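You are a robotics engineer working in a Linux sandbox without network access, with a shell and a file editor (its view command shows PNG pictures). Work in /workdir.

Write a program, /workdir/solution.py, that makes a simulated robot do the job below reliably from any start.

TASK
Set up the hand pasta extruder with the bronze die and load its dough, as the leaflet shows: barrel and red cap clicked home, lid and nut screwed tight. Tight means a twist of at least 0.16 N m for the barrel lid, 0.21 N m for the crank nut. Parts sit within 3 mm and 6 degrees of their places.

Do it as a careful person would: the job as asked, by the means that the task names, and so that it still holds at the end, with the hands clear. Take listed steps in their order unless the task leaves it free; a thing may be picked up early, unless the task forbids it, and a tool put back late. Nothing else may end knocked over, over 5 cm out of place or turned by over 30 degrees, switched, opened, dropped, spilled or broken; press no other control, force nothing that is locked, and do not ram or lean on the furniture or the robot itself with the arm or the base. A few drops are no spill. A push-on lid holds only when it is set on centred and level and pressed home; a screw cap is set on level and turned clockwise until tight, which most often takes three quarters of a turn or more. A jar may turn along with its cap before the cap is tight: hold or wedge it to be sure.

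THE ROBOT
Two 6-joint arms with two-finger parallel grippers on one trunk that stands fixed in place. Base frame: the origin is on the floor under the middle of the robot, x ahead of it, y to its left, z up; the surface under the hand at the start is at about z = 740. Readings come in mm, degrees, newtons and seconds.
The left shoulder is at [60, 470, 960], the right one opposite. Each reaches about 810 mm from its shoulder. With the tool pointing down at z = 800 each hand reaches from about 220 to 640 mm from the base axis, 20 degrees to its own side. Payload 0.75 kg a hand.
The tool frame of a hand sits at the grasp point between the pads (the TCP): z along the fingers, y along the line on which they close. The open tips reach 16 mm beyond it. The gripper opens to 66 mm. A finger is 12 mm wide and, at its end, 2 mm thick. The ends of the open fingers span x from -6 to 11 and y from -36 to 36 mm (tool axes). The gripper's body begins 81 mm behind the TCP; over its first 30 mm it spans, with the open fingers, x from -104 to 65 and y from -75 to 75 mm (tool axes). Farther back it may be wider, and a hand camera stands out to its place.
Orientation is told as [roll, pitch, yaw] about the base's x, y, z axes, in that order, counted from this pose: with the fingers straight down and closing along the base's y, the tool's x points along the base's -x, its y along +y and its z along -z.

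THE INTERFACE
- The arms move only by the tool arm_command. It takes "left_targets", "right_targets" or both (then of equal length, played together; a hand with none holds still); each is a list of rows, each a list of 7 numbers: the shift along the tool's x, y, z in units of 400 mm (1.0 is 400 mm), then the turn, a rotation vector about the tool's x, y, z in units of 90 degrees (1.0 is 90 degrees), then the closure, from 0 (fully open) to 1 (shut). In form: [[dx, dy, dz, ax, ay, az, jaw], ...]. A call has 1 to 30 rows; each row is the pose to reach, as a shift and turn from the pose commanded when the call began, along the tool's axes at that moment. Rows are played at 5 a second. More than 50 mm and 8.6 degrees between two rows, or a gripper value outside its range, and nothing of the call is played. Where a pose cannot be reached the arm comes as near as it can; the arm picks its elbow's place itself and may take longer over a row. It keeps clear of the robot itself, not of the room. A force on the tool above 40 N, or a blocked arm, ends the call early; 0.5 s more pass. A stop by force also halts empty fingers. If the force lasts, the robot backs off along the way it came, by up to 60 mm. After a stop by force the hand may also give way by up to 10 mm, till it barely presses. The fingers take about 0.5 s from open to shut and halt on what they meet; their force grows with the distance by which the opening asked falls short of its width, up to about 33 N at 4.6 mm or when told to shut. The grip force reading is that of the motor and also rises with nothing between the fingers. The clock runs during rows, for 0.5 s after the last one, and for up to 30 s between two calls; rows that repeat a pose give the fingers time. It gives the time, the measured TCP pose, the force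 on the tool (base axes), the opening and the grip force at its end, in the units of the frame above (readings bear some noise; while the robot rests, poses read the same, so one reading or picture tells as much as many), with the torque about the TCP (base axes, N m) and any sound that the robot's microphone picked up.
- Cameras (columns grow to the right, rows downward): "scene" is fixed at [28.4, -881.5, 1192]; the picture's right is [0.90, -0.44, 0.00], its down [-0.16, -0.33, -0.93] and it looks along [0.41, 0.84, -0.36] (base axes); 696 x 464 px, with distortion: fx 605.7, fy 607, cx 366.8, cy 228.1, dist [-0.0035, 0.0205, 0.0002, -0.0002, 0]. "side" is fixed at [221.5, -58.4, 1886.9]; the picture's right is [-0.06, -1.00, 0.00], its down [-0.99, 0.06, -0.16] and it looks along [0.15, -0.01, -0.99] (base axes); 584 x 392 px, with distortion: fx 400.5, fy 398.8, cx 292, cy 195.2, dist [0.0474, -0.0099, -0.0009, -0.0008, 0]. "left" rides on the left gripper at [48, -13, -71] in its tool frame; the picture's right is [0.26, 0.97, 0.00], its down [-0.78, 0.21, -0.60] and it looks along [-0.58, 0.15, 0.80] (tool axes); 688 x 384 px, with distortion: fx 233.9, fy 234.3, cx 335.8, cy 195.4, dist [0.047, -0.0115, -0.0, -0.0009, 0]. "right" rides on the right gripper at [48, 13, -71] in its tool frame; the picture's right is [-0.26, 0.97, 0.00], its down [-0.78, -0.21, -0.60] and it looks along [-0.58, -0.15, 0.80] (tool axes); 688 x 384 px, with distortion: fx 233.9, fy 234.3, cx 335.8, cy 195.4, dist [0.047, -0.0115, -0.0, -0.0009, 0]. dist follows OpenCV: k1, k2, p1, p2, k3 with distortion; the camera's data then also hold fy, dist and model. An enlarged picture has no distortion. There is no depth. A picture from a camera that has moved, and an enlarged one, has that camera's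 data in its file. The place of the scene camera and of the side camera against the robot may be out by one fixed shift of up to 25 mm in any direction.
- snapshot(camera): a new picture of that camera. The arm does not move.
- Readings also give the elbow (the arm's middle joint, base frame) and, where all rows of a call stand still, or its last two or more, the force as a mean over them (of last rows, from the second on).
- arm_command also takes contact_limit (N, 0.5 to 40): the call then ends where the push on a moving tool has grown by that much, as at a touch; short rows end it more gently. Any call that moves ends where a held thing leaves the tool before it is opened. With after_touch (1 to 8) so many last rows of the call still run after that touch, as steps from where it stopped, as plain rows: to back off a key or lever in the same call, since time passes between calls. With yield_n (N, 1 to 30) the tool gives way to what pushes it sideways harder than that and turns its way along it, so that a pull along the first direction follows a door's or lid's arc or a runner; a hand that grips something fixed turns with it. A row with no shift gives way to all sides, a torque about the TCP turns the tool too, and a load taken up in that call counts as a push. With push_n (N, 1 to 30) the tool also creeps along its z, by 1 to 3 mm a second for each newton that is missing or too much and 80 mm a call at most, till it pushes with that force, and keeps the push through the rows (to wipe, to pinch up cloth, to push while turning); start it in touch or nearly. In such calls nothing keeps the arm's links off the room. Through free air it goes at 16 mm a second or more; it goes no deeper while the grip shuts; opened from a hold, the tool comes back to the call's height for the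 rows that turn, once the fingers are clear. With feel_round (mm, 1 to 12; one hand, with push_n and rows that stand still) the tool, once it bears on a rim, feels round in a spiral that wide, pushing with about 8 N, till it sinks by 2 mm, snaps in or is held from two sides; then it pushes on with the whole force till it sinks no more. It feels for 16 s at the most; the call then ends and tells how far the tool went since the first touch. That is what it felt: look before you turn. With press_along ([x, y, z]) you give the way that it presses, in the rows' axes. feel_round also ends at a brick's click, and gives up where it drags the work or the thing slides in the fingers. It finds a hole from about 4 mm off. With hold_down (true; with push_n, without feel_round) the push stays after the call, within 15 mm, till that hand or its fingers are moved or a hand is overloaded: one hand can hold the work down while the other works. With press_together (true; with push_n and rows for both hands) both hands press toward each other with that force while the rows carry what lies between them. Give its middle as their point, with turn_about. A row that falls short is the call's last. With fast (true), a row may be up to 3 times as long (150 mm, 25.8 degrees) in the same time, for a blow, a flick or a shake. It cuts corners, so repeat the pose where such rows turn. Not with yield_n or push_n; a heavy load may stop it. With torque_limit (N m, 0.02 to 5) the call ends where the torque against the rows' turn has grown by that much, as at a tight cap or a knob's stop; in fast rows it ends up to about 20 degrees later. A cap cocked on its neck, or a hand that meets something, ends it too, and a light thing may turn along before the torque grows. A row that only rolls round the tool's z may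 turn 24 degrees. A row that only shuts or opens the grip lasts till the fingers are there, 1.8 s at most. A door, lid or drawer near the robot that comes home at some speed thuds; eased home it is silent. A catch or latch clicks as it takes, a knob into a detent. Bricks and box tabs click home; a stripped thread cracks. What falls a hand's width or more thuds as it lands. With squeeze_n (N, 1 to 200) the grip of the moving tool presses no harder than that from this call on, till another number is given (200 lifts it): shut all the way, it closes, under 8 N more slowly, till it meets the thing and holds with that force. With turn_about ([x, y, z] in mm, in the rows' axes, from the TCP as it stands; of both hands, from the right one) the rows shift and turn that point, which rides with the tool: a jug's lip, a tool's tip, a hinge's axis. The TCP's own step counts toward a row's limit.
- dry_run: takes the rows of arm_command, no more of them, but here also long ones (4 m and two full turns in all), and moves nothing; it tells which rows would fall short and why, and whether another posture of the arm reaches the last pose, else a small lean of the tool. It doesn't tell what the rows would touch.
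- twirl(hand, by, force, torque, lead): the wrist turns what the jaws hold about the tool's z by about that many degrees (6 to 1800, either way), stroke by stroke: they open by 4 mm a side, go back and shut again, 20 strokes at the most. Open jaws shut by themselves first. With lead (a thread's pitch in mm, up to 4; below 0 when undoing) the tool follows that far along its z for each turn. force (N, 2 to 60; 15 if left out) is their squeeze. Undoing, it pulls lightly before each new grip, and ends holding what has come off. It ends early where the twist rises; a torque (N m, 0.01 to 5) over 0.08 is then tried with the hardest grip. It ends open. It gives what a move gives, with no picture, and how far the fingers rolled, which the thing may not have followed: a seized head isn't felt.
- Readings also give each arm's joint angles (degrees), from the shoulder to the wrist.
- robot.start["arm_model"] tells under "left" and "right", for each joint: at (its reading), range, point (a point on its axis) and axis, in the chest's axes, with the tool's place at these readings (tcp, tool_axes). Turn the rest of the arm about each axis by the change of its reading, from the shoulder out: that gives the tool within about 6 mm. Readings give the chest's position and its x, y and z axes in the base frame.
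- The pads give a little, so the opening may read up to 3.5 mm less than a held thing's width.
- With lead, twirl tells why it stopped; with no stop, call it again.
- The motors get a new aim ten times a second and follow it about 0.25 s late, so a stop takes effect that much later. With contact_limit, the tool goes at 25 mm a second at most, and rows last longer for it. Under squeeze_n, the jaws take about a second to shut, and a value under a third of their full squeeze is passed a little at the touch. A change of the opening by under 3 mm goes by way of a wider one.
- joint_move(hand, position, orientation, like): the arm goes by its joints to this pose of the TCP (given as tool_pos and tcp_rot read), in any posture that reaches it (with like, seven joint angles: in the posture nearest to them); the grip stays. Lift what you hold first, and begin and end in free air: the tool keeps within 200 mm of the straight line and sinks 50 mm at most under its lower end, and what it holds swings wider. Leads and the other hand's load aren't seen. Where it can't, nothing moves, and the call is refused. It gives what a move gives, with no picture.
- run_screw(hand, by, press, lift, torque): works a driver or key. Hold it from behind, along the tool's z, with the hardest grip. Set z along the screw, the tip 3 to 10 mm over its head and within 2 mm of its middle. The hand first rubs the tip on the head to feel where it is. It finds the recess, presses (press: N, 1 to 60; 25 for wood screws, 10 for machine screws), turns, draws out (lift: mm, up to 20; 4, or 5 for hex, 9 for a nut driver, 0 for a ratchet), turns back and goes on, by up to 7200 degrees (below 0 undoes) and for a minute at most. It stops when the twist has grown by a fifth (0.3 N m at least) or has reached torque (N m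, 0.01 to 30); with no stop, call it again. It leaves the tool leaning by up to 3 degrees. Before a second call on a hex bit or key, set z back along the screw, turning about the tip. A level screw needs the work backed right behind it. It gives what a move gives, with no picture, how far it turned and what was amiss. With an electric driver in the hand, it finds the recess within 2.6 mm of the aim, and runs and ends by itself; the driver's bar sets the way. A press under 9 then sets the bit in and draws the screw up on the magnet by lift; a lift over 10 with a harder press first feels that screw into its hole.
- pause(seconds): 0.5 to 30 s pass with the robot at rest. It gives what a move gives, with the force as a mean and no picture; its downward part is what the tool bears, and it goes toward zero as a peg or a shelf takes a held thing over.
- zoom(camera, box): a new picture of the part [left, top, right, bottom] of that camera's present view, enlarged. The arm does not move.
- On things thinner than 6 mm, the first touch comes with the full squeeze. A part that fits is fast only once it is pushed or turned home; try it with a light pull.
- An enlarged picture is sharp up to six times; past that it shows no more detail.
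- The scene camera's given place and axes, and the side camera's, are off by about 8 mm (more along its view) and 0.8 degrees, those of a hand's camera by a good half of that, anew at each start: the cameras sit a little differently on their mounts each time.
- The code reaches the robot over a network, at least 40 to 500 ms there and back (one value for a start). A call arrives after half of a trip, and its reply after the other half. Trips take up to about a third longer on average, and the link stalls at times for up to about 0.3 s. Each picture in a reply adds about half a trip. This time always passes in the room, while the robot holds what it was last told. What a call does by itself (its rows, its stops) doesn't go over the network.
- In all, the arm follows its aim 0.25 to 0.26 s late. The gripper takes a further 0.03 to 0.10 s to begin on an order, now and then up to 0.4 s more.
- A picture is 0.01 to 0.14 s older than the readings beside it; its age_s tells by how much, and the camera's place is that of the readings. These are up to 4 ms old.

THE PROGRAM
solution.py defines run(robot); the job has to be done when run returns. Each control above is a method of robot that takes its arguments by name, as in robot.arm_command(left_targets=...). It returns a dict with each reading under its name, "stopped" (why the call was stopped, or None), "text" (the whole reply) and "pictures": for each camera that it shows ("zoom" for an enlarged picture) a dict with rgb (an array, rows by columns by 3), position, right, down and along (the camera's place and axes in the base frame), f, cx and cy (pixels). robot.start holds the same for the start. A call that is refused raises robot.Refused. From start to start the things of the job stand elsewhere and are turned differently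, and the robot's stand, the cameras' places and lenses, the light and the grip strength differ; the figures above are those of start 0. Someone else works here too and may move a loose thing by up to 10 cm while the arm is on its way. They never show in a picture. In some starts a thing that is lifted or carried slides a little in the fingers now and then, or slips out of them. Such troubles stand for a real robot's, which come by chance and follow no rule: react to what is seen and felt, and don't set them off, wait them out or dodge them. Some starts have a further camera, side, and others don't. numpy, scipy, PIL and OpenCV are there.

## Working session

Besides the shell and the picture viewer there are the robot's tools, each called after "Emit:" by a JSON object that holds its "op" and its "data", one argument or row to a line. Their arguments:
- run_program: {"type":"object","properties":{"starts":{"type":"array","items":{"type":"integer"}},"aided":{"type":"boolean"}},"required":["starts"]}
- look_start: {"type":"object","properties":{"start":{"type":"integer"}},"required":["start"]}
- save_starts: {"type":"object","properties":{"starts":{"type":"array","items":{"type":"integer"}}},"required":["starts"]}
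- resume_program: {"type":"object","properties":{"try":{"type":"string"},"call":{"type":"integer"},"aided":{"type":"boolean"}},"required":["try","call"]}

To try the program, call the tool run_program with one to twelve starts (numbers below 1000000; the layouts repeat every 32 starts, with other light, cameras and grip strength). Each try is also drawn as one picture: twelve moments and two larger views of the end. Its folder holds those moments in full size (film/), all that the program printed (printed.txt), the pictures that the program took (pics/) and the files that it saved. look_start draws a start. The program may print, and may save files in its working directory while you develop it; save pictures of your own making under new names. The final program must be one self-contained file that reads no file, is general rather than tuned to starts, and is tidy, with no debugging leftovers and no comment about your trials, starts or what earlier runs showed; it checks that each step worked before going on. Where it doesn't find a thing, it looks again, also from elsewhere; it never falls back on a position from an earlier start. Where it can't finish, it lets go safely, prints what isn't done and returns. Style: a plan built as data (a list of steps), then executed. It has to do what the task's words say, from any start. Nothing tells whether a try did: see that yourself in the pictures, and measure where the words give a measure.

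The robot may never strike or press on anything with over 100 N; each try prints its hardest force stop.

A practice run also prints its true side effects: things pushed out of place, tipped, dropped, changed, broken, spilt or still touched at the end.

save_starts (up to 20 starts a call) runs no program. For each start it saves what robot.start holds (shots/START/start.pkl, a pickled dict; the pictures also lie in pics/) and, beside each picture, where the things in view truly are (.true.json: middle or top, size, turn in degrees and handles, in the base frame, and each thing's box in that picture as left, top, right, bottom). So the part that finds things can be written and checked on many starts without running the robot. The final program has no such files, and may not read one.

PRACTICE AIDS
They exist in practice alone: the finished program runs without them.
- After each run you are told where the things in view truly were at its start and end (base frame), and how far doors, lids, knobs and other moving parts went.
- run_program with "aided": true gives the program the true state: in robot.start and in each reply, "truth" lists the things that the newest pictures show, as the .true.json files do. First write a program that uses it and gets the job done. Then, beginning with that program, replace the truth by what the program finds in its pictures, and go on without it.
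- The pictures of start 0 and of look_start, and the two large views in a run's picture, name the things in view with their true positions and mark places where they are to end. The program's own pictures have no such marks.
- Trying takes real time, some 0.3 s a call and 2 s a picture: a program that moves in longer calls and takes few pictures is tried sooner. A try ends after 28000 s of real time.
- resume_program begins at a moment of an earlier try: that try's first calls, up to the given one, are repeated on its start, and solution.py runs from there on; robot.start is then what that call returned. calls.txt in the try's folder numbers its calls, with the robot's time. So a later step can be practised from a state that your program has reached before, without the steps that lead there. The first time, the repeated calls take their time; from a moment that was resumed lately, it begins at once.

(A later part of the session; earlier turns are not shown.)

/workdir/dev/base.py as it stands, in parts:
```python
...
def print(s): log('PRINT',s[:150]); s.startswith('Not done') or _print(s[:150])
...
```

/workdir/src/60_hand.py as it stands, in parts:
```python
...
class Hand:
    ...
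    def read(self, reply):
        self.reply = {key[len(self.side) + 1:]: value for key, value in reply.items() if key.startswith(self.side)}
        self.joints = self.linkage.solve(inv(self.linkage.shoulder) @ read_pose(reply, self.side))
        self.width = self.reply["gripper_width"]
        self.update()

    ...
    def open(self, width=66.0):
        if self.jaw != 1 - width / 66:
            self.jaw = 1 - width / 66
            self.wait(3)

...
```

View /workdir/view/a.png

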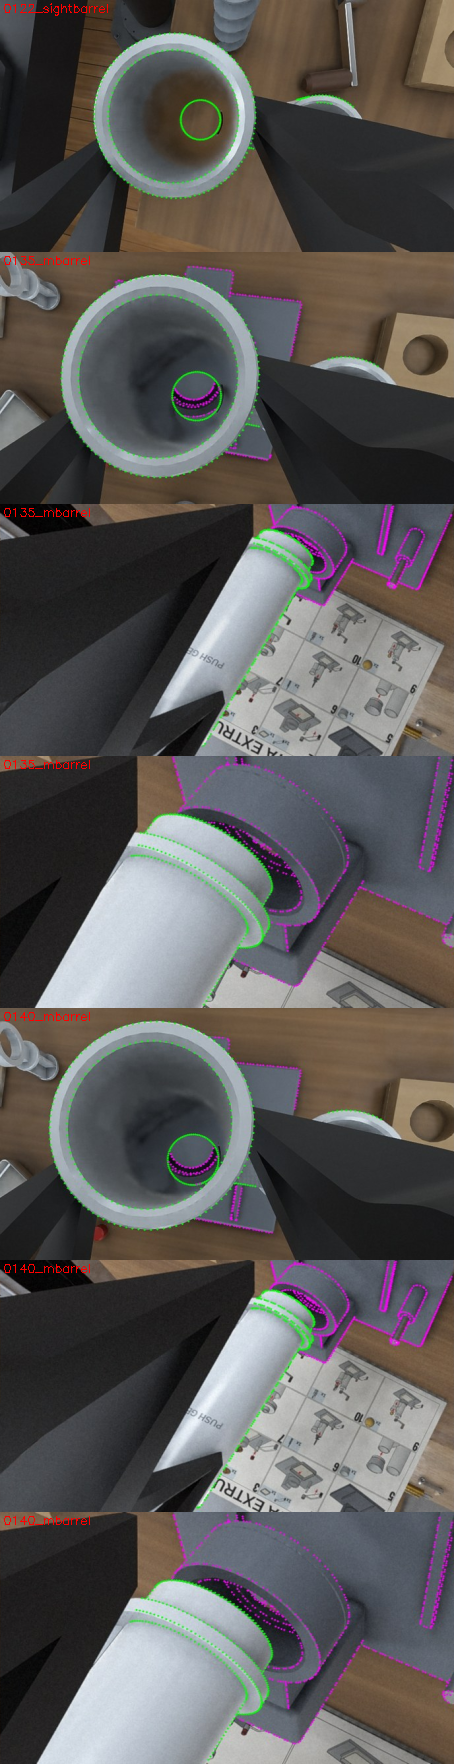

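Emit:
{"op": "run_program", "data": {
  "starts": [1,2,3,4,5,6,7,8],
  "aided": true
}}

```text
start 1: the program ran to its end; ended at 1930 s after 806 calls; force stops 0; side effects: none; picture: runs/048_start1/film.png
truly, at the start (base frame, mm): small floured pan middle [368.0, 241.0, 750.0], turned -83.0 degrees; swing wire arm middle [384.0, 404.0, 751.0], turned 96.0 degrees; bronze rigatoni die middle [290.0, -290.0, 751.0], turned -156.0 degrees; hopper funnel middle [316.0, 81.0, 758.0], turned 20.0 degrees; feed auger middle [565.0, -166.0, 834.0], turned 164.0 degrees; extruder crank middle [378.0, -301.0, 751.0], turned -88.0 degrees; firm dough ball middle [535.0, 171.0, 754.0], turned -15.0 degrees; firm dough ball middle [635.0, -12.0, 754.0], turned 21.0 degrees; loop pusher middle [495.0, 443.0, 786.0], turned 113.0 degrees; post cap middle [617.0, -128.0, 748.0], turned 83.0 degrees; extruder barrel middle [522.0, -520.0, 766.0], turned -129.0 degrees; barrel lid middle [605.0, -318.0, 755.0], turned 31.0 degrees; crank nut middle [357.0, -201.0, 749.0], turned 29.0 degrees; steel spaghetti die middle [306.0, -115.0, 751.0], turned -90.0 degrees; extruder stand middle [481.0, 6.0, 785.0], turned -90.0 degrees; drying block middle [495.0, -323.0, 750.0], turned -94.0 degrees
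truly, at the end (base frame, mm): small floured pan middle [462.0, 0.0, 764.0], turned -90.0 degrees; swing wire arm middle [410.0, 117.0, 801.0], turned 165.0 degrees; bronze rigatoni die middle [471.0, 1.0, 820.0], turned 163.0 degrees; hopper funnel middle [471.0, -65.0, 931.0], turned 34.0 degrees; feed auger middle [471.0, -1.0, 925.0], turned 81.0 degrees; extruder crank middle [471.0, 41.0, 1019.0], turned 90.0 degrees; firm dough ball middle [469.0, -64.0, 861.0], turned -7.0 degrees; firm dough ball middle [470.0, -66.0, 890.0], turned -12.0 degrees; loop pusher middle [471.0, -67.0, 950.0], turned 90.0 degrees; post cap middle [471.0, 88.0, 821.0], turned 106.0 degrees; extruder barrel middle [471.0, -28.0, 892.0], turned -90.0 degrees; barrel lid middle [471.0, -2.0, 971.0], turned 81.0 degrees; crank nut middle [471.0, -2.0, 1017.0], turned -128.0 degrees; drying block middle [495.0, -323.0, 750.0], turned -94.0 degrees
The extruder is set up and loaded.

start 2: the program ran to its end; ended at 2333 s after 1017 calls; force stops 0; side effects: none; picture: runs/048_start2/film.png
truly, at the start (base frame, mm): small floured pan middle [348.0, 285.0, 750.0], turned -85.0 degrees; swing wire arm middle [348.0, 537.0, 751.0], turned 21.0 degrees; bronze rigatoni die middle [310.0, -129.0, 751.0], turned 92.0 degrees; hopper funnel middle [574.0, 291.0, 758.0], turned -11.0 degrees; feed auger middle [517.0, -45.0, 834.0], turned -23.0 degrees; extruder crank middle [401.0, -144.0, 751.0], turned -93.0 degrees; firm dough ball middle [446.0, 383.0, 754.0], turned 76.0 degrees; firm dough ball middle [674.0, 394.0, 754.0], turned -126.0 degrees; loop pusher middle [279.0, 422.0, 786.0], turned 153.0 degrees; post cap middle [501.0, 260.0, 748.0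], turned 165.0 degrees; extruder barrel middle [482.0, -298.0, 815.0], turned 90.0 degrees; barrel lid middle [320.0, 163.0, 755.0], turned 158.0 degrees; crank nut middle [292.0, -214.0, 749.0], turned 46.0 degrees; steel spaghetti die middle [306.0, -15.0, 751.0], turned -90.0 degrees; extruder stand middle [481.0, 106.0, 785.0], turned -90.0 degrees; dough board middle [521.0, 415.0, 744.0], turned -90.0 degrees
truly, at the end (base frame, mm): small floured pan middle [464.0, 99.0, 764.0], turned -90.0 degrees; swing wire arm middle [410.0, 218.0, 801.0], turned 164.0 degrees; bronze rigatoni die middle [471.0, 100.0, 820.0], turned 118.0 degrees; hopper funnel middle [470.0, 37.0, 932.0], turned -61.0 degrees; feed auger middle [471.0, 101.0, 925.0], turned -99.0 degrees; extruder crank middle [472.0, 145.0, 1018.0], turned 89.0 degrees; firm dough ball middle [469.0, 38.0, 861.0], turned -82.0 degrees; firm dough ball middle [471.0, 36.0, 890.0], turned -131.0 degrees; loop pusher middle [471.0, 37.0, 951.0], turned -93.0 degrees; post cap middle [471.0, 188.0, 821.0], turned 146.0 degrees; extruder barrel middle [471.0, 73.0, 892.0], turned -91.0 degrees; barrel lid middle [471.0, 100.0, 970.0], turned 116.0 degrees; crank nut middle [471.0, 102.0, 1017.0], turned 89.0 degrees; dough board middle [521.0, 415.0, 744.0], turned -90.0 degrees
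The extruder is set up and loaded.

start 3: the program ran to its end; ended at 3347 s after 1365 calls; force stops 0; side effects: none; picture: runs/048_start3/film.png
truly, at the start (base frame, mm): small floured pan middle [365.0, 166.0, 750.0], turned 71.0 degrees; swing wire arm middle [390.0, 351.0, 751.0], turned 89.0 degrees; bronze rigatoni die middle [287.0, -51.0, 751.0], turned -91.0 degrees; hopper funnel middle [310.0, 296.0, 758.0], turned -169.0 degrees; feed auger middle [468.0, -426.0, 834.0], turned 52.0 degrees; extruder crank middle [302.0, -370.0, 751.0], turned -71.0 degrees; firm dough ball middle [596.0, 185.0, 754.0], turned -15.0 degrees; firm dough ball middle [294.0, 29.0, 754.0], turned -45.0 degrees; loop pusher middle [511.0, 357.0, 786.0], turned 74.0 degrees; post cap middle [340.0, -52.0, 748.0], turned 164.0 degrees; extruder barrel middle [707.0, -350.0, 815.0], turned -27.0 degrees; barrel lid middle [626.0, -209.0, 755.0], turned -83.0 degrees; crank nut middle [404.0, -299.0, 749.0], turned -158.0 degrees; steel spaghetti die middle [306.0, -165.0, 751.0], turned -90.0 degrees; extruder stand middle [481.0, -44.0, 785.0], turned -90.0 degrees; dough board middle [521.0, 265.0, 744.0], turned -90.0 degrees
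truly, at the end (base frame, mm): small floured pan middle [463.0, -51.0, 764.0], turned 90.0 degrees; swing wire arm middle [410.0, 68.0, 801.0], turned 165.0 degrees; bronze rigatoni die middle [471.0, -50.0, 820.0], turned -106.0 degrees; hopper funnel middle [470.0, -115.0, 932.0], turned -25.0 degrees; feed auger middle [470.0, -51.0, 925.0], turned 90.0 degrees; extruder crank middle [464.0, -7.0, 1018.0], turned 98.0 degrees; firm dough ball middle [469.0, -113.0, 890.0], turned -67.0 degrees; firm dough ball middle [468.0, -115.0, 861.0], turned -66.0 degrees; loop pusher middle [470.0, -115.0, 950.0], turned -91.0 degrees; post cap middle [471.0, 38.0, 821.0], turned 170.0 degrees; extruder barrel middle [470.0, -77.0, 892.0], turned -91.0 degrees; barrel lid middle [470.0, -51.0, 970.0], turned -58.0 degrees; crank nut middle [470.0, -49.0, 1017.0], turned 98.0 degrees
Could not put the pusher on the dough: the pusher is not on its seat.

start 4: the program ran to its end; ended at 2781 s after 1054 calls; force stops 0; side effects: none; picture: runs/048_start4/film.png
truly, at the start (base frame, mm): small floured pan middle [393.0, 225.0, 750.0], turned -123.0 degrees; swing wire arm middle [416.0, 354.0, 751.0], turned 180.0 degrees; bronze rigatoni die middle [372.0, -216.0, 751.0], turned 11.0 degrees; hopper funnel middle [343.0, -16.0, 758.0], turned 25.0 degrees; feed auger middle [347.0, -334.0, 834.0], turned -139.0 degrees; extruder crank middle [457.0, -327.0, 751.0], turned -73.0 degrees; firm dough ball middle [699.0, 234.0, 754.0], turned -99.0 degrees; firm dough ball middle [493.0, 470.0, 754.0], turned 7.0 degrees; loop pusher middle [595.0, 202.0, 786.0], turned -82.0 degrees; post cap middle [402.0, 99.0, 748.0], turned 117.0 degrees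; extruder barrel middle [654.0, -181.0, 815.0], turned 82.0 degrees; barrel lid middle [454.0, -189.0, 755.0], turned -74.0 degrees; crank nut middle [613.0, -420.0, 749.0], turned -91.0 degrees; steel spaghetti die middle [356.0, -115.0, 751.0], turned -90.0 degrees; dough board middle [571.0, 315.0, 744.0], turned -90.0 degrees; extruder stand middle [531.0, 6.0, 785.0], turned -90.0 degrees
truly, at the end (base frame, mm): small floured pan middle [513.0, 0.0, 764.0], turned 90.0 degrees; swing wire arm middle [459.0, 115.0, 800.0], turned 167.0 degrees; bronze rigatoni die middle [521.0, 1.0, 820.0], turned 51.0 degrees; hopper funnel middle [520.0, -64.0, 932.0], turned 38.0 degrees; feed auger middle [521.0, 0.0, 925.0], turned -98.0 degrees; extruder crank middle [520.0, 45.0, 1018.0], turned 91.0 degrees; firm dough ball middle [522.0, -65.0, 890.0], turned -143.0 degrees; firm dough ball middle [522.0, -66.0, 861.0], turned -93.0 degrees; loop pusher middle [520.0, -64.0, 950.0], turned 89.0 degrees; post cap middle [521.0, 88.0, 822.0], turned 126.0 degrees; extruder barrel middle [521.0, -27.0, 892.0], turned -91.0 degrees; barrel lid middle [521.0, 0.0, 970.0], turned 30.0 degrees; crank nut middle [521.0, 2.0, 1017.0], turned -31.0 degrees
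Could not put the pusher on the dough: the pusher is not on its seat.

start 5: the program ran to its end; ended at 3352 s after 1437 calls; force stops 0; side effects: none; picture: runs/048_start5/film.png
truly, at the start (base frame, mm): small floured pan middle [305.0, 146.0, 750.0], turned 3.0 degrees; swing wire arm middle [363.0, 387.0, 751.0], turned -175.0 degrees; bronze rigatoni die middle [328.0, -186.0, 751.0], turned 86.0 degrees; hopper funnel middle [529.0, 190.0, 758.0], turned -77.0 degrees; feed auger middle [420.0, -417.0, 834.0], turned -65.0 degrees; extruder crank middle [428.0, -253.0, 751.0], turned -72.0 degrees; firm dough ball middle [450.0, 191.0, 754.0], turned 155.0 degrees; firm dough ball middle [316.0, 299.0, 754.0], turned -140.0 degrees; loop pusher middle [621.0, 347.0, 786.0], turned 180.0 degrees; post cap middle [462.0, -157.0, 748.0], turned -81.0 degrees; extruder barrel middle [673.0, -287.0, 815.0], turned -50.0 degrees; barrel lid middle [311.0, -318.0, 755.0], turned -148.0 degrees; crank nut middle [339.0, -20.0, 749.0], turned -146.0 degrees; steel spaghetti die middle [306.0, -115.0, 751.0], turned -90.0 degrees; extruder stand middle [481.0, 6.0, 785.0], turned -90.0 degrees; dough board middle [521.0, 315.0, 744.0], turned -90.0 degrees
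truly, at the end (base frame, mm): small floured pan middle [462.0, 0.0, 764.0], turned -90.0 degrees; swing wire arm middle [410.0, 119.0, 801.0], turned 164.0 degrees; bronze rigatoni die middle [471.0, 1.0, 820.0], turned 87.0 degrees; hopper funnel middle [470.0, -64.0, 932.0], turned -68.0 degrees; feed auger middle [471.0, 0.0, 925.0], turned 172.0 degrees; extruder crank middle [471.0, 44.0, 1019.0], turned 91.0 degrees; firm dough ball middle [472.0, -65.0, 861.0], turned -121.0 degrees; firm dough ball middle [469.0, -66.0, 890.0], turned -164.0 degrees; loop pusher middle [471.0, -64.0, 951.0], turned 89.0 degrees; post cap middle [471.0, 88.0, 821.0], turned -160.0 degrees; extruder barrel middle [471.0, -27.0, 892.0], turned -91.0 degrees; barrel lid middle [471.0, 0.0, 970.0], turned 3.0 degrees; crank nut middle [471.0, 1.0, 1017.0], turned 4.0 degrees
The extruder is set up and loaded.

start 6: the program ran to its end; ended at 1627 s after 623 calls; force stops 0; side effects: none; picture: runs/048_start6/film.png
truly, at the start (base frame, mm): small floured pan middle [380.0, 230.0, 750.0], turned -79.0 degrees; swing wire arm middle [371.0, 399.0, 751.0], turned -124.0 degrees; bronze rigatoni die middle [337.0, 37.0, 751.0], turned -150.0 degrees; hopper funnel middle [729.0, 267.0, 758.0], turned 65.0 degrees; feed auger middle [623.0, -17.0, 834.0], turned 116.0 degrees; extruder crank middle [312.0, -288.0, 751.0], turned -76.0 degrees; firm dough ball middle [615.0, 109.0, 754.0], turned 140.0 degrees; firm dough ball middle [653.0, 225.0, 754.0], turned -90.0 degrees; loop pusher middle [579.0, 449.0, 786.0], turned -26.0 degrees; post cap middle [271.0, 191.0, 748.0], turned 83.0 degrees; extruder barrel middle [443.0, -482.0, 766.0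], turned 144.0 degrees; barrel lid middle [420.0, -218.0, 755.0], turned -4.0 degrees; crank nut middle [411.0, -343.0, 749.0], turned 13.0 degrees; steel spaghetti die middle [306.0, -115.0, 751.0], turned -90.0 degrees; extruder stand middle [481.0, 6.0, 785.0], turned -90.0 degrees; dough board middle [521.0, 315.0, 744.0], turned -90.0 degrees
truly, at the end (base frame, mm): small floured pan middle [463.0, -1.0, 764.0], turned -90.0 degrees; swing wire arm middle [418.0, 131.0, 800.0], turned 151.0 degrees; bronze rigatoni die middle [470.0, 0.0, 820.0], turned -160.0 degrees; hopper funnel middle [471.0, -64.0, 932.0], turned 0.0 degrees; feed auger middle [470.0, 0.0, 925.0], turned 136.0 degrees; extruder crank middle [417.0, 132.0, 783.0], turned -171.0 degrees; firm dough ball middle [615.0, 109.0, 754.0], turned 140.0 degrees; firm dough ball middle [653.0, 225.0, 754.0], turned -90.0 degrees; loop pusher middle [579.0, 449.0, 786.0], turned -26.0 degrees; post cap middle [471.0, 88.0, 821.0], turned 69.0 degrees; extruder barrel middle [471.0, -27.0, 892.0], turned -90.0 degrees; barrel lid middle [471.0, -1.0, 970.0], turned -60.0 degrees; crank nut middle [411.0, -343.0, 749.0], turned 13.0 degrees
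Could not put the crank on the auger: the crank is not found.

start 7: the program ran to its end; ended at 310 s after 139 calls; force stops 0; side effects: none; picture: runs/048_start7/film.png
truly, at the start (base frame, mm): small floured pan middle [375.0, 212.0, 750.0], turned -75.0 degrees; swing wire arm middle [352.0, 379.0, 751.0], turned -160.0 degrees; bronze rigatoni die middle [343.0, -347.0, 751.0], turned -166.0 degrees; hopper funnel middle [508.0, 465.0, 758.0], turned -154.0 degrees; feed auger middle [605.0, -206.0, 834.0], turned 51.0 degrees; extruder crank middle [444.0, -335.0, 751.0], turned -101.0 degrees; firm dough ball middle [522.0, 313.0, 762.0], turned 63.0 degrees; firm dough ball middle [665.0, 111.0, 754.0], turned 142.0 degrees; loop pusher middle [633.0, 216.0, 786.0], turned -66.0 degrees; post cap middle [370.0, 104.0, 748.0], turned -25.0 degrees; extruder barrel middle [691.0, -373.0, 815.0], turned 168.0 degrees; barrel lid middle [432.0, -217.0, 755.0], turned -73.0 degrees; crank nut middle [347.0, -230.0, 749.0], turned -116.0 degrees; steel spaghetti die middle [356.0, -115.0, 751.0], turned -90.0 degrees; extruder stand middle [531.0, 6.0, 785.0], turned -90.0 degrees; dough board middle [539.0, 285.0, 744.0], turned -110.0 degrees
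truly, at the end (base frame, mm): small floured pan middle [373.0, 211.0, 750.0], turned -76.0 degrees; swing wire arm middle [352.0, 379.0, 751.0], turned -160.0 degrees; bronze rigatoni die middle [343.0, -347.0, 751.0], turned -166.0 degrees; hopper funnel middle [508.0, 465.0, 758.0], turned -154.0 degrees; feed auger middle [605.0, -206.0, 834.0], turned 51.0 degrees; extruder crank middle [444.0, -335.0, 751.0], turned -101.0 degrees; firm dough ball middle [522.0, 313.0, 762.0], turned 63.0 degrees; firm dough ball middle [665.0, 111.0, 754.0], turned 142.0 degrees; loop pusher middle [633.0, 216.0, 786.0], turned -66.0 degrees; post cap middle [370.0, 104.0, 748.0], turned -25.0 degrees; extruder barrel middle [691.0, -373.0, 815.0], turned 168.0 degrees; barrel lid middle [432.0, -217.0, 755.0], turned -73.0 degrees; crank nut middle [347.0, -230.0, 749.0], turned -116.0 degrees
Could not slide the pan under the ring: there is no way to grip the pan.

start 8: the program ran to its end; ended at 2482 s after 1080 calls; force stops 0; side effects: none; picture: runs/048_start8/film.png
truly, at the start (base frame, mm): small floured pan middle [422.0, 169.0, 750.0], turned 133.0 degrees; swing wire arm middle [577.0, 384.0, 751.0], turned -9.0 degrees; bronze rigatoni die middle [384.0, -336.0, 751.0], turned 169.0 degrees; hopper funnel middle [717.0, 237.0, 758.0], turned -113.0 degrees; feed auger middle [688.0, 108.0, 834.0], turned 48.0 degrees; extruder crank middle [486.0, -377.0, 751.0], turned -77.0 degrees; firm dough ball middle [554.0, 146.0, 754.0], turned 122.0 degrees; firm dough ball middle [409.0, -21.0, 754.0], turned -86.0 degrees; loop pusher middle [519.0, 303.0, 786.0], turned 149.0 degrees; post cap middle [357.0, -33.0, 748.0], turned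 -142.0 degrees; extruder barrel middle [689.0, -330.0, 815.0], turned 166.0 degrees; barrel lid middle [520.0, -219.0, 755.0], turned -143.0 degrees; crank nut middle [398.0, -82.0, 749.0], turned -154.0 degrees; steel spaghetti die middle [406.0, -165.0, 751.0], turned -90.0 degrees; extruder stand middle [581.0, -44.0, 785.0], turned -90.0 degrees; dough board middle [621.0, 265.0, 744.0], turned -90.0 degrees
truly, at the end (base frame, mm): small floured pan middle [564.0, -52.0, 764.0], turned 90.0 degrees; swing wire arm middle [509.0, 67.0, 801.0], turned 166.0 degrees; bronze rigatoni die middle [572.0, -50.0, 820.0], turned -126.0 degrees; hopper funnel middle [571.0, -115.0, 932.0], turned -48.0 degrees; feed auger middle [571.0, -51.0, 925.0], turned -13.0 degrees; extruder crank middle [576.0, -7.0, 1018.0], turned 85.0 degrees; firm dough ball middle [569.0, -115.0, 890.0], turned 76.0 degrees; firm dough ball middle [569.0, -115.0, 861.0], turned -97.0 degrees; loop pusher middle [571.0, -116.0, 950.0], turned -91.0 degrees; post cap middle [571.0, 38.0, 821.0], turned -126.0 degrees; extruder barrel middle [571.0, -77.0, 892.0], turned -91.0 degrees; barrel lid middle [572.0, -51.0, 970.0], turned -68.0 degrees; crank nut middle [572.0, -49.0, 1017.0], turned 85.0 degrees
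Could not put the pusher on the dough: the pusher is not on its seat.
```

```bash
cd /workdir; awk 'NR%8==2' /tmp/mem.txt | head -14; pkill -f tools/mem; cat > tools/sm <<'E'
#!/usr/bin/env python3
# sm RUN: time per step and troubles
import sys,glob,re,collections
for d in sorted(glob.glob(f'/workdir/runs/{sys.argv[1].replace("_","_start")}'+('' if '_' in sys.argv[1] else '_*')),key=lambda d:int(d.split('start')[1])):
    out=[]; t0=0; tr=[]; name=''
    for l in open(d+'/log.txt'):
        w=l.split()
        if ' STEP ' in l: t0=float(w[1]); name=' '.join(w[4:]); tr=[]
        if ' TROUBLE ' in l: tr.append(re.sub(r'stopped in row \d+ |; the comm.*|the |\(the read.*','',l.split('TROUBLE ')[1].split(' @')[0])[:48]+'@'+l.split(' @ ')[1].split()[0].replace('__call__>','').replace('>follow>send','').split('>',1)[-1][-26:])
        if ' CHECKPOINT ' in l:
            dt=float(w[1])-t0; n=re.sub(r'the |and ','',name).split()
            if tr or dt>120: out.append(f"{n[0][:5]}-{n[1][:6]} {dt:.0f}"+(' ['+'; '.join(f'{k}'+(f' x{v}' if v>1 else '') for k,v in collections.Counter(tr).items())+']' if tr else ''))
    print(d.split('/')[-1],w[1],'cpu',w[2],'|',', '.join(out))
E
chmod +x tools/sm; tools/sm 048
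```

```text
048_start1 1930.2 cpu 170.1 | look-over 133, screw-lid 201, screw-nut 506, stbar-uprigh 141
048_start2 2333.3 cpu 200.0 | look-over 137, screw-lid 241, screw-nut 823 [right arm does not reach@close_in>glide>trace x3; right hand does not get there@close_in], stbar-uprigh 255 [barrel stays tilted@straighten]
048_start3 3347.2 cpu 319.4 | look-over 146, slide-pan 105 [pan is not on its seat@verify], screw-lid 200, screw-nut 615, turn-crank 977 [crank or wire arm stays askew@align x6], load-second 128, put-pusher 432 [pusher is not on its seat@verify x7]
048_start4 2780.5 cpu 235.3 | look-over 162, click-red 164 [cap is not on its seat@verify; left arm does not reach@glide>trace], screw-lid 243, screw-nut 655, load-second 130, put-pusher 461 [pusher is not on its seat@verify x7]
048_start5 3352.1 cpu 370.0 | look-over 137, screw-lid 240, screw-nut 598, turn-crank 279 [crank or wire arm stays askew@align], load-second 123, put-pusher 328 [pusher is not on its seat@verify x4], check-whole 801 [crank or wire arm stays askew@align x2; pusher is not on its seat@verify x3]
048_start6 1627.2 cpu 358.9 | look-over 149, find-parts 122, screw-lid 230, put-crank 659 [right arm does not reach@glide>trace; right arm does not reach@offer>go>travel>way_to x3; crank is not on its seat@verify; crank is not found@offer>fetch>find_again; crank is not found@find_again]
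048_start7 310.0 cpu 69.8 | look-over 134, slide-pan 61 [(left hand): held thing left tool@tch>take>bring>glide>trace; there is no way to grip pan@fetch x6]
048_start8 2482.3 cpu 240.6 | look-over 132, slide-pan 172, screw-lid 228, screw-nut 710 [right hand does not get there@close_in], put-pusher 425 [pusher is not on its seat@verify x7]awk: fatal: cannot open file `/tmp/mem.txt' for reading: No such file or directory
```

```bash
cd /workdir && tools/st 048_4 'put the pusher' | grep -v 'close in' | head -24; grep 'VERIFY pusher' runs/048_start{1,2,3,5,8}/log.txt | sed 's/.*start//; s/  */ /g' | cut -c1-150 | awk 'NR<7||NR%3==0'; ls runs/048_start4/o | grep mpusher | head -4 | tr '\n' ' '; cat tools/ov.py
```

```text
 848 2305.2 168.4 STEP put the pusher on the dough
fetch pusher 11.70 2.71 [328.5 0 ] 0.00 None 
sight pusher [1 -0.9 1 0.5 -0.4 0.4] 0.92 1 1
take pusher left tilt 10.00 moved [0.4 -1.6 1 0.5 -0.4 0.4]
sight pusher [-0.8 1.2 -0.6 1.1 0.1 0.4] 0.86 1 1
sight pusher [0 0.1 0.2 -0.2 -0.1 -0.5] 0.89 1 1
set down [2 -2.8 0.9 -0.4 -0.3 0 ]
fetch pusher 1.92 
sight pusher [0.6 -4 1.4 0.1 0.1 0.5] 0.83 1 1
take pusher right tilt 35.00 moved [0.8 -4.2 1.4 0.1 0.1 0.5]
sight pusher [2.4 1.4 0 1.7 -2.2 -0.1] 0.82 1 1
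sight pusher [-0.8 0.1 1 0.1 0.7 -0.1] 0.80 1 1
measure pusher [-0.8 1.1 -1.5 0.5 0.9 0.4] sup 0.75 0.75 0.75 lean 0.4
peck 44 32.41 [-0.4 -0.5 0 -0.1 0.2 -0.1] offset [0 0 0.]
measure pusher [-0.6 -0.6 -0.1 0.1 0.2 0 ] sup 0.77 lean 0.3
peck 16 4.98 [-0.4 -0.9 0 -0.1 0.2 0 ] offset [0.2 0.2 0 ]
down [0.3 0.6 -2.2 -0.1 -0.2 0 ]
measure pusher [1.1 0.5 -2.9 -0.2 -0.4 0 ] sup 0.83 lean 0.2
VERIFY pusher [0.4 0.5 -2.7 -0.5 -0.4 -0.5] 1.24 0.83 pusher[520, -64, 950] y88 t0
 891 2422.3 181.7 TROUBLE the pusher is not on its seat @ __call__>verify
fetch pusher 1.92 [0 0 3.]
sight pusher [-0.5 -0.1 1.5 0.1 0.2 -0.2] 0.79 1 1
take pusher right tilt 40.00 moved [-0.1 -0.3 1.5 0.1 0.2 -0.2]
sight pusher [0.4 -2 -0.4 -1.8 0 -0.2] 0.80 1 1
1/log.txt: 782 1858.6 158.1 VERIFY pusher [-0.3 -0.6 -0.8 0. 0.3 -0.5] 0.46 0.73 pusher[473, -65, 951] y90 t1
2/log.txt: 992 2275.9 189.6 VERIFY pusher [ 0.3 0.3 -1.5 0.5 1.3 -0.7] 0.85 0.79 pusher[471, 37, 951] y-93 t0
3/log.txt:1201 3007.9 264.6 VERIFY pusher [ 0.9 0.1 -2.7 -0.2 -0.3 0.3] 1.26 0.84 pusher[470, -114, 950] y-91 t0
3/log.txt:1228 3059.6 270.2 VERIFY pusher [-0.7 -0.7 -2.3 0.2 -0.4 1. ] 1.16 0.77 pusher[468, -115, 950] y-91 t1
3/log.txt:1255 3116.9 280.3 VERIFY pusher [ 1.5 -1.2 -2.7 -0.5 -1. 0.4] 1.42 0.83 pusher[470, -115, 950] y-91 t0
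3/log.txt:1281 3162.1 287.1 VERIFY pusher [ 0.4 -0. -2.7 -0.1 -0.4 1. ] 1.19 0.86 pusher[469, -114, 950] y-90 t0
3/log.txt:1362 3333.8 319.3 VERIFY pusher [ 1. -0.8 -2.8 -0.4 -0.7 0.3] 1.32 0.85 pusher[470, -115, 950] y-91 t0
5/log.txt:1033 2425.1 227.9 VERIFY pusher [ 0.8 -0. -1.1 2.2 1.4 0.1] 1.28 0.81 pusher[477, -77, 947] y90 t8
5/log.txt:1294 3064.1 321.3 VERIFY pusher [-0.2 0.7 -1.5 -3. 2.2 0.8] 1.70 0.81 pusher[471, -61, 951] y88 t4
5/log.txt:1435 3339.9 369.9 VERIFY pusher [ 1. 0.1 -1.5 -0.4 -0.2 -0.3] 0.80 0.85 pusher[471, -64, 951] y89 t0
8/log.txt: 963 2256.0 196.9 VERIFY pusher [ 0.9 0.4 -2.5 0.2 -0.4 -0.7] 1.15 0.86 pusher[572, -115, 950] y-91 t0
8/log.txt:1046 2411.1 227.4 VERIFY pusher [ 1.2 0. -2.7 -0.2 -0.5 -0.3] 1.30 0.80 pusher[572, -115, 950] y-91 t0
0879_mpusher.jpg 0883_mpusher.jpg 0890_mpusher.jpg 0906_mpusher.jpg import sys,glob,cv2,numpy as np
# ov.py run cols scale pattern...  -> view/a.png (splits multi-view overlays into tiles)
run,cols,sc=sys.argv[1],int(sys.argv[2]),float(sys.argv[3]); T=[]
for p in sys.argv[4:]:
    for f in sorted(glob.glob(f'/workdir/runs/{run}*/o/*{p}*.jpg' if '_' not in run else f'/workdir/runs/{run.replace("_","_start")}/o/*{p}*.jpg')):
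        im=cv2.imread(f); n=max(1,round(im.shape[1]/688)); w=im.shape[1]//n
        for k in range(n):
            t=cv2.resize(im[:,k*w:(k+1)*w],(int(688*sc),int(382*sc)),interpolation=cv2.INTER_AREA); cv2.putText(t,f.split('/')[-1][:-4],(3,12),0,.4,(0,0,255)); T.append(t)
while len(T)%cols: T.append(T[0]*0)
cv2.imwrite('/workdir/view/a.png',np.vstack([np.hstack(T[i:i+cols]) for i in range(0,len(T),cols)]))
```

```bash
cd /workdir && ls runs/048_start1/film | tr '\n' ' '; tools/st 048_1 'put the pusher' 'check the whole' | grep -v 'close in' | tail -14;  tools/st 048_5 'put the pusher' 'check the whole' | grep 'VERIFY\|final\|down\|take' | cut -c1-130; python3 -c "
import cv2;print(cv2.imread('runs/048_start1/film.png').shape)"
```

```text
00_0s.png 01_51s.png 02_102s.png 03_160s.png 04_261s.png 05_419s.png 06_666s.png 07_872s.png 08_1077s.png 09_1270s.png 10_1565s.png 11_1930s.png measure pusher [0 -0.9 -1.1 0.3 0.2 -0.2] sup 0.73 0.72 0.71 lean 0.9
VERIFY pusher [-0.3 -0.6 -0.8 0 0.3 -0.5] 0.46 0.73 pusher[473, -65, 951] y90 t1
 782 1858.6 158.1 STEP check the whole extruder
measure barrel [0.2 0 0.8 0 -0.1 0.3] sup 0.85 lean 0.8
straighten 0.79 nut[474, 2, 1017] y-128 t1 stand[481, 6, 785] y-90 t0
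measure barrel [0.1 0 0.1 0.9 -0.9 0.2] sup 0.84 lean 0.8
straighten 0.82 nut[471, -2, 1017] y-128 t0 stand[481, 6, 785] y-90 t0
align [-0.1 0.6] crank[471, 41, 1019] y90 t0 wire arm[410, 117, 801] y165 t2
measure pan [0 0 -0.1 -0.1 -0.2 0 ] sup 0.89 lean 0.9
final pan 0.33 pan[462, 0, 764] y-90 t0
measure funnel [-0.1 -0.3 0.7 0.1 -0.5 0.3] sup 0.85 lean 1.0
final funnel 0.67 funnel[471, -65, 931] y34 t1
measure pusher [1.6 -0.9 0.3 -0.3 -0.8 1 ] sup 0.83 lean 1.0
final pusher 0.90 pusher[471, -67, 950] y90 t1
take pusher left tilt 5.00 moved [1 1.4 1.2 0 0.2 0.2]
set down [0.5 -0.5 1.3 -0.1 -0.1 0 ]
take pusher right tilt 25.00 moved [-0.8 -3.5 0.9 0.4 0.2 1.2]
down [0 0.6 -0.5 0.1 -0.1 0.1]
VERIFY pusher [0.4 -0.9 -2 3 2 0.3] 1.97 0.74 pusher[477, -79, 947] y89 t9
take pusher right tilt 25.00 moved [-0.5 1.5 3.4 0 -0.2 -0.3]
1001 2364.8 212.3 down [0.1 0.3 -0.7 0.2 -0.1 0.2]
1006 2369.5 219.6 VERIFY pusher [0.6 -0.5 -1.8 3.6 2.3 1.5] 2.04 0.72 pusher[478, -79, 947] y91 t10
1011 2386.7 220.5 take pusher right tilt 25.00 moved [-1.4 1 4.3 0.1 -0.2 -0.5]
1028 2420 225.6 down [0.2 0.2 -1.3 0 0 0 ]
1033 2425.1 227.9 VERIFY pusher [0.8 0 -1.1 2.2 1.4 0.1] 1.28 0.81 pusher[477, -77, 947] y90 t8
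1038 2437.8 228.9 take pusher right tilt 25.00 moved [-2.7 1.1 3.6 -0.1 -1.1 -0.4]
1055 2476.5 239.3 down [1 1.2 -1.3 0.2 -0.3 0.1]
1060 2481.2 244 VERIFY pusher [-1.2 0.6 -0.8 3.9 5.4 1 ] 1.88 0.78 pusher[478, -77, 947] y90 t10
1065 2496.3 244.9 take pusher right tilt 25.00 moved [-3.2 1.4 3.9 -0.4 -3.1 -0.2]
1082 2534.4 254.3 down [-0.1 0.9 -0.9 0.1 0 -0.1]
1087 2539.2 255.6 VERIFY pusher [-1.3 0.7 -1 0.3 -0.1 0.8] 0.78 0.80 pusher[474, -75, 948] y90 t5
1266 3016.6 310.1 final pan 0.50 pan[462, 0, 764] y-90 t0
1268 3016.6 310.9 final funnel 0.41 funnel[470, -64, 932] y-68 t1
1270 3016.6 314.2 final pusher 2.75 pusher[473, -59, 951] y91 t8
1272 3029.3 314.7 take pusher right tilt 35.00 moved [-1.7 1 2.8 0.4 -0.1 -1.2]
1289 3059.3 318.7 down [0.8 0.7 -1.1 0.2 0 -0.2]
1294 3064.1 321.3 VERIFY pusher [-0.2 0.7 -1.5 -3 2.2 0.8] 1.70 0.81 pusher[471, -61, 951] y88 t4
1338 3161.3 332.6 final pan 0.41 pan[462, 0, 764] y-90 t0
1340 3161.3 333.5 final funnel 0.53 funnel[470, -64, 932] y-68 t0
1342 3170.7 334 take pusher right tilt 30.00 moved [-1.6 1.7 2.6 -0.3 -1.3 -0.5]
1359 3201.5 337.6 down [0.6 1 -0.8 0.2 -0.1 0 ]
1364 3206.2 340.4 VERIFY pusher [-0.9 0.9 -0.8 -2.5 2.7 0.3] 1.45 0.78 pusher[471, -61, 951] y89 t3
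1372 3221.2 344 final pan 0.43 pan[462, 0, 764] y-90 t0
1374 3221.2 344.9 final funnel 0.43 funnel[470, -64, 932] y-68 t0
1377 3235.9 345.5 take pusher right tilt 30.00 moved [-1.4 1.8 2.5 0 -0.5 -0.7]
1394 3274.1 355.5 down [0 0.3 -0.1 0.2 0 -0.2]
1399 3278.8 359.3 VERIFY pusher [-0.7 0.4 -1.2 -3.8 3 2.7] 1.77 0.87 pusher[471, -61, 951] y90 t4
1407 3291.1 363 final pan 0.44 pan[462, 0, 764] y-90 t0
1409 3291.1 363.8 final funnel 0.47 funnel[470, -64, 932] y-68 t0
1411 3300.1 364.5 take pusher right tilt 30.00 moved [-1.5 1 2.5 0.4 -1.2 -1.5]
1430 3335 368.2 down [0.6 0.4 0.3 0.3 -0.1 -0.3]
1435 3339.9 369.9 VERIFY pusher [1 0.1 -1.5 -0.4 -0.2 -0.3] 0.80 0.85 pusher[471, -64, 951] y89 t0
(1000, 1280, 3)
```

View /workdir/runs/048_start1/film.png

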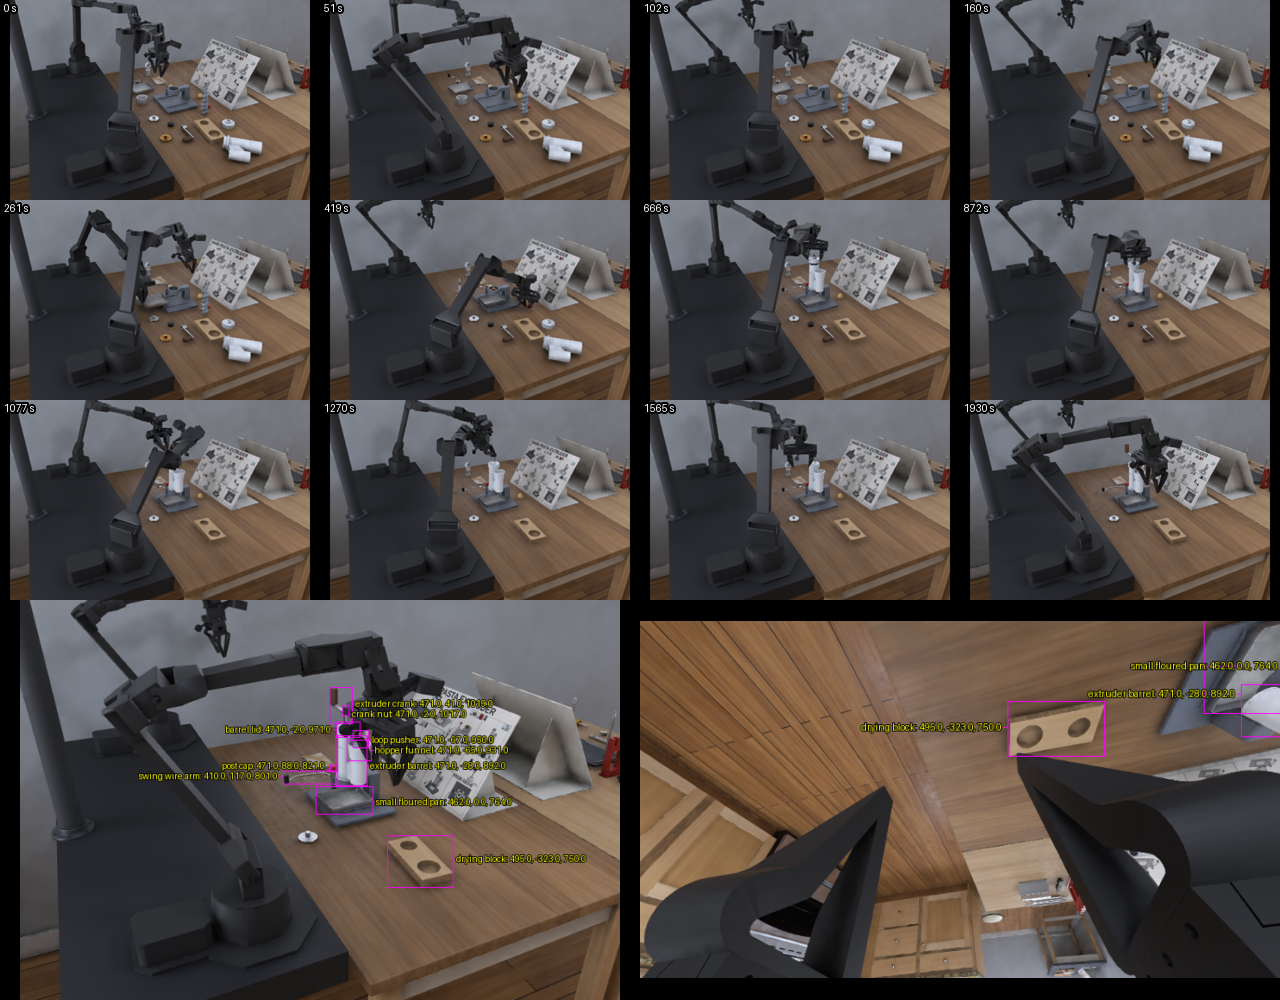

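```bash
cd /workdir && tools/st 048_3 'turn the crank' | grep 'align\|lead' | head -12 | cut -c1-150;  tools/st 048_8 'turn the crank' | grep 'align\|lead'| cut -c1-150; tools/st 048_5 'turn the crank' | grep 'align\|lead' | cut -c1-150; grep -n 'align' runs/048_start3/log.txt | head -3 | cut -c1-30;  grep -n 'align' runs/048_start8/log.txt | head -3 | cut -c1-30
```

```text
align [-24.6 0.7] crank[468, -6, 1018] y92 t1 wire arm[409, 67, 801] y165 t2
lead 65.36 75.00 -165.00
align [-10.6 0.6] crank[446, -12, 1018] y121 t1 wire arm[409, 67, 801] y165 t2
lead 79.42 75.00 180.00
align [-9.5 4.4] crank[446, -12, 1018] y121 t1 wire arm[409, 67, 801] y165 t2
lead 80.54 75.00 180.00
lead 168.90 45.00 180.00
align [3.6 -0.4] crank[446, -12, 1018] y121 t1 wire arm[410, 68, 801] y164 t2
lead 93.56 75.00 180.00
 794 1887.4 136.6 TROUBLE the crank or the wire arm stays askew @ align
align [-27.6 -0.4] crank[446, -12, 1018] y121 t1 wire arm[410, 68, 801] y164 t2
lead 62.38 75.00 -165.00
align [-0.8 1 ] crank[573, -6, 1018] y86 t1 wire arm[509, 67, 801] y166 t2
align [-9.9 2.4] crank[470, 44, 1018] y91 t1 wire arm[409, 115, 801] y167 t2
lead 80.15 75.00 180.00
align [-12.5 2.1] crank[473, 37, 1020] y89 t1 wire arm[409, 115, 801] y167 t2
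lead 77.46 75.00 180.00
align [-14.5 2.3] crank[473, 35, 1021] y90 t2 wire arm[409, 115, 801] y167 t2
lead 75.46 75.00 180.00
align [-24.2 2.3] crank[473, 34, 1021] y90 t2 wire arm[409, 115, 801] y167 t2
lead 65.80 75.00 -165.00
 824 1858.4 137.7 TROUBLE the crank or the wire arm stays askew @ align
align [-22.5 2.5] crank[454, 30, 1021] y116 t2 wire arm[409, 115, 801] y167 t2
lead 67.45 75.00 180.00
lead 167.00 45.00 180.00
align [11.2 -0.7] crank[454, 30, 1021] y116 t2 wire arm[410, 118, 801] y164 t2
lead 101.25 75.00 180.00
align [-3.9 3.4] crank[473, 24, 1024] y94 t5 wire arm[410, 118, 801] y164 t2
lead 86.12 75.00 180.00
lead 167.91 45.00 180.00
align [-2.2 -1 ] crank[474, 24, 1024] y94 t5 wire arm[410, 119, 801] y164 t2
390: 736 1733.5 124.0 align [-
394: 748 1764.6 126.8 align [-
398: 760 1794.5 129.9 align [-
421: 806 1869.4 127.1 align [-
```

```bash
cd /workdir && tools/st 048_7 'slide the pan' | head -14; tools/st 048_4 'red cap' | grep -v 'close in' | head -40 | cut -c1-170
```

```text
 105 223.9 50 STEP slide the pan under the ring
fetch pan 2.86 
sight pan [0 -0.7 0.9 0 0.2 0 ] 0.84 1 1
take pan left tilt 15.00 moved [0 -0.7 1.2 0 0.2 0 ]
close in [0.2 -0.6 0 ]
 111 248.3 50.6 TEXT arm_command left joints allow a turn about the tool's z of: [130, -220] | stopped in row 11 (left hand): the held thing left the tool; the commanded pose is now the meas
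 113 249.1 50.6 TROUBLE stopped in row 11 (left hand): the held thing left the tool; the commanded pose is now the measured one @ __call__>offer>fetch>take>bring>glide>trace>follow>send left
sight pan [-5.1 -2.6 4.6 -5.8 1 -1.7] 0.30 1 1
guess pan [372.2 210.2 740 ] 0.38 [372.2 210.2 750 ] 180.00
check pan 0.00 0.94
sight pan [4.6 1.8 -2.3 0.3 3.7 1 ] 0.86 1 1
fetch pan inf inf 
 132 285.3 56.9 TROUBLE there is no way to grip the pan @ __call__>offer>fetch
fetch pan inf inf 
 185 471.4 62.5 STEP click the red cap on the post
fetch cap 4.19 
sight cap [1.2 -1.2 0.3 0 0.1 0 ] 0.92 1 1
take cap left tilt 20.00 moved [1.2 -1.2 0.3 0 0.1 0 ]
sight cap [0.1 -0.7 -1 0 -0.3 0 ] 0.94 1 1
sight cap [-0.1 0 0.1 0.3 0 0 ] 0.95 1 1
measure cap [-0.2 -1.2 -0.9 0.2 -0.1 0 ] sup 0.96 
peck 10.30 2.74 [0.5 -1.1 0 -0.4 -0.4 0.2] offset [0 0 0.]
down [1.4 -1.9 1.4 -0.3 -0.4 -0.3]
press 6 [0.4 -1.3 2.3 -0.4 -0.3 -0.1]
 204 524.9 64.6 TEXT arm_command left joints allow a turn about the tool's z of: [70, -270] | heard: snap
press 10 [1.1 -1.6 0 -0.1 -0.2 -0.4]
measure cap [0 -0.1 -2.9 1.4 0.8 0 ] sup 0.87 
VERIFY cap [0 -0.1 -2.9 1.4 0.8 0 ] 1.27 0.87 cap[521, 88, 821] y57 t0
 209 530.1 65 TROUBLE the cap is not on its seat @ __call__>verify
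fetch cap 2.53 [0 0 3.]
sight cap [-0.8 0.2 5.4 -0.8 1.3 0 ] 0.87 1 1
take cap left tilt 10.00 moved [-0.4 0.5 5.4 -0.8 1.3 0 ]
 217 558.3 66 TEXT arm_command left joints allow a turn about the tool's z of: [210, -140] | heard: pop
sight cap [-3.1 -0.6 1.7 -1.5 3.6 0.1] 0.92 1 1
sight cap [-2.6 0.1 2.3 1.1 1.9 -0.1] 0.85 1 1
measure cap [5 0.3 -0.2 1 -22.4 0 ] sup 0.67 0.71 0.71 
 224 568.4 67.7 TROUBLE the left arm does not reach @ __call__>bring>glide>trace left w15.6 [528, 87, 840] yaw 57 tilt 8 z [830, 849]
sight cap [0.7 1.1 -2.7 -1.8 0.4 0 ] 0.87 1 1
set down [0.6 -0.3 4.7 -0.2 0.1 0.1]
fetch cap 1.89 
sight cap [1.2 1.4 0.5 -0.1 -0.1 0 ] 0.95 1 1
take cap left tilt 10.00 moved [1.1 1.5 0.5 -0.1 -0.1 0 ]
sight cap [1 -1.6 0.1 -1.4 -0.6 0 ] 0.95 1 1
sight cap [-0.1 -0.1 -0.1 0.1 0.4 0 ] 0.95 1 1
measure cap [-0.6 -0.5 -0.3 0.8 0.5 0 ] sup 0.95 
peck 10.30 1.73 [0.2 -0.5 0 0 0 -0.2] offset [0 0 0.]
down [1.1 -1.1 1.2 -0.2 -0.4 -0.1]
measure cap [-0.2 0 1.5 0.4 -0.1 0 ] sup 0.90 
VERIFY cap [-0.2 0 1.5 0.4 -0.1 0 ] 0.66 0.90 cap[521, 88, 822] y126 t0
```

```bash
cd /workdir && rm -f view/a.png; python3 tools/ov.py 048_3 2 0.9 0736_ 0748_ && cp view/a.png view/b.png && python3 tools/ov.py 048_4 2 0.9 0209_ && python3 -c "
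import cv2,numpy as np; cv2.imwrite('view/a.png',np.vstack([cv2.imread('view/b.png'),cv2.imread('view/a.png')]))"
```

```text
Traceback (most recent call last):
  File "/workdir/tools/ov.py", line 10, in <module>
    cv2.imwrite('/workdir/view/a.png',np.vstack([np.hstack(T[i:i+cols]) for i in range(0,len(T),cols)]))
                                      ~~~~~~~~~^^^^^^^^^^^^^^^^^^^^^^^^^^^^^^^^^^^^^^^^^^^^^^^^^^^^^^^^
ValueError: need at least one array to concatenate
```

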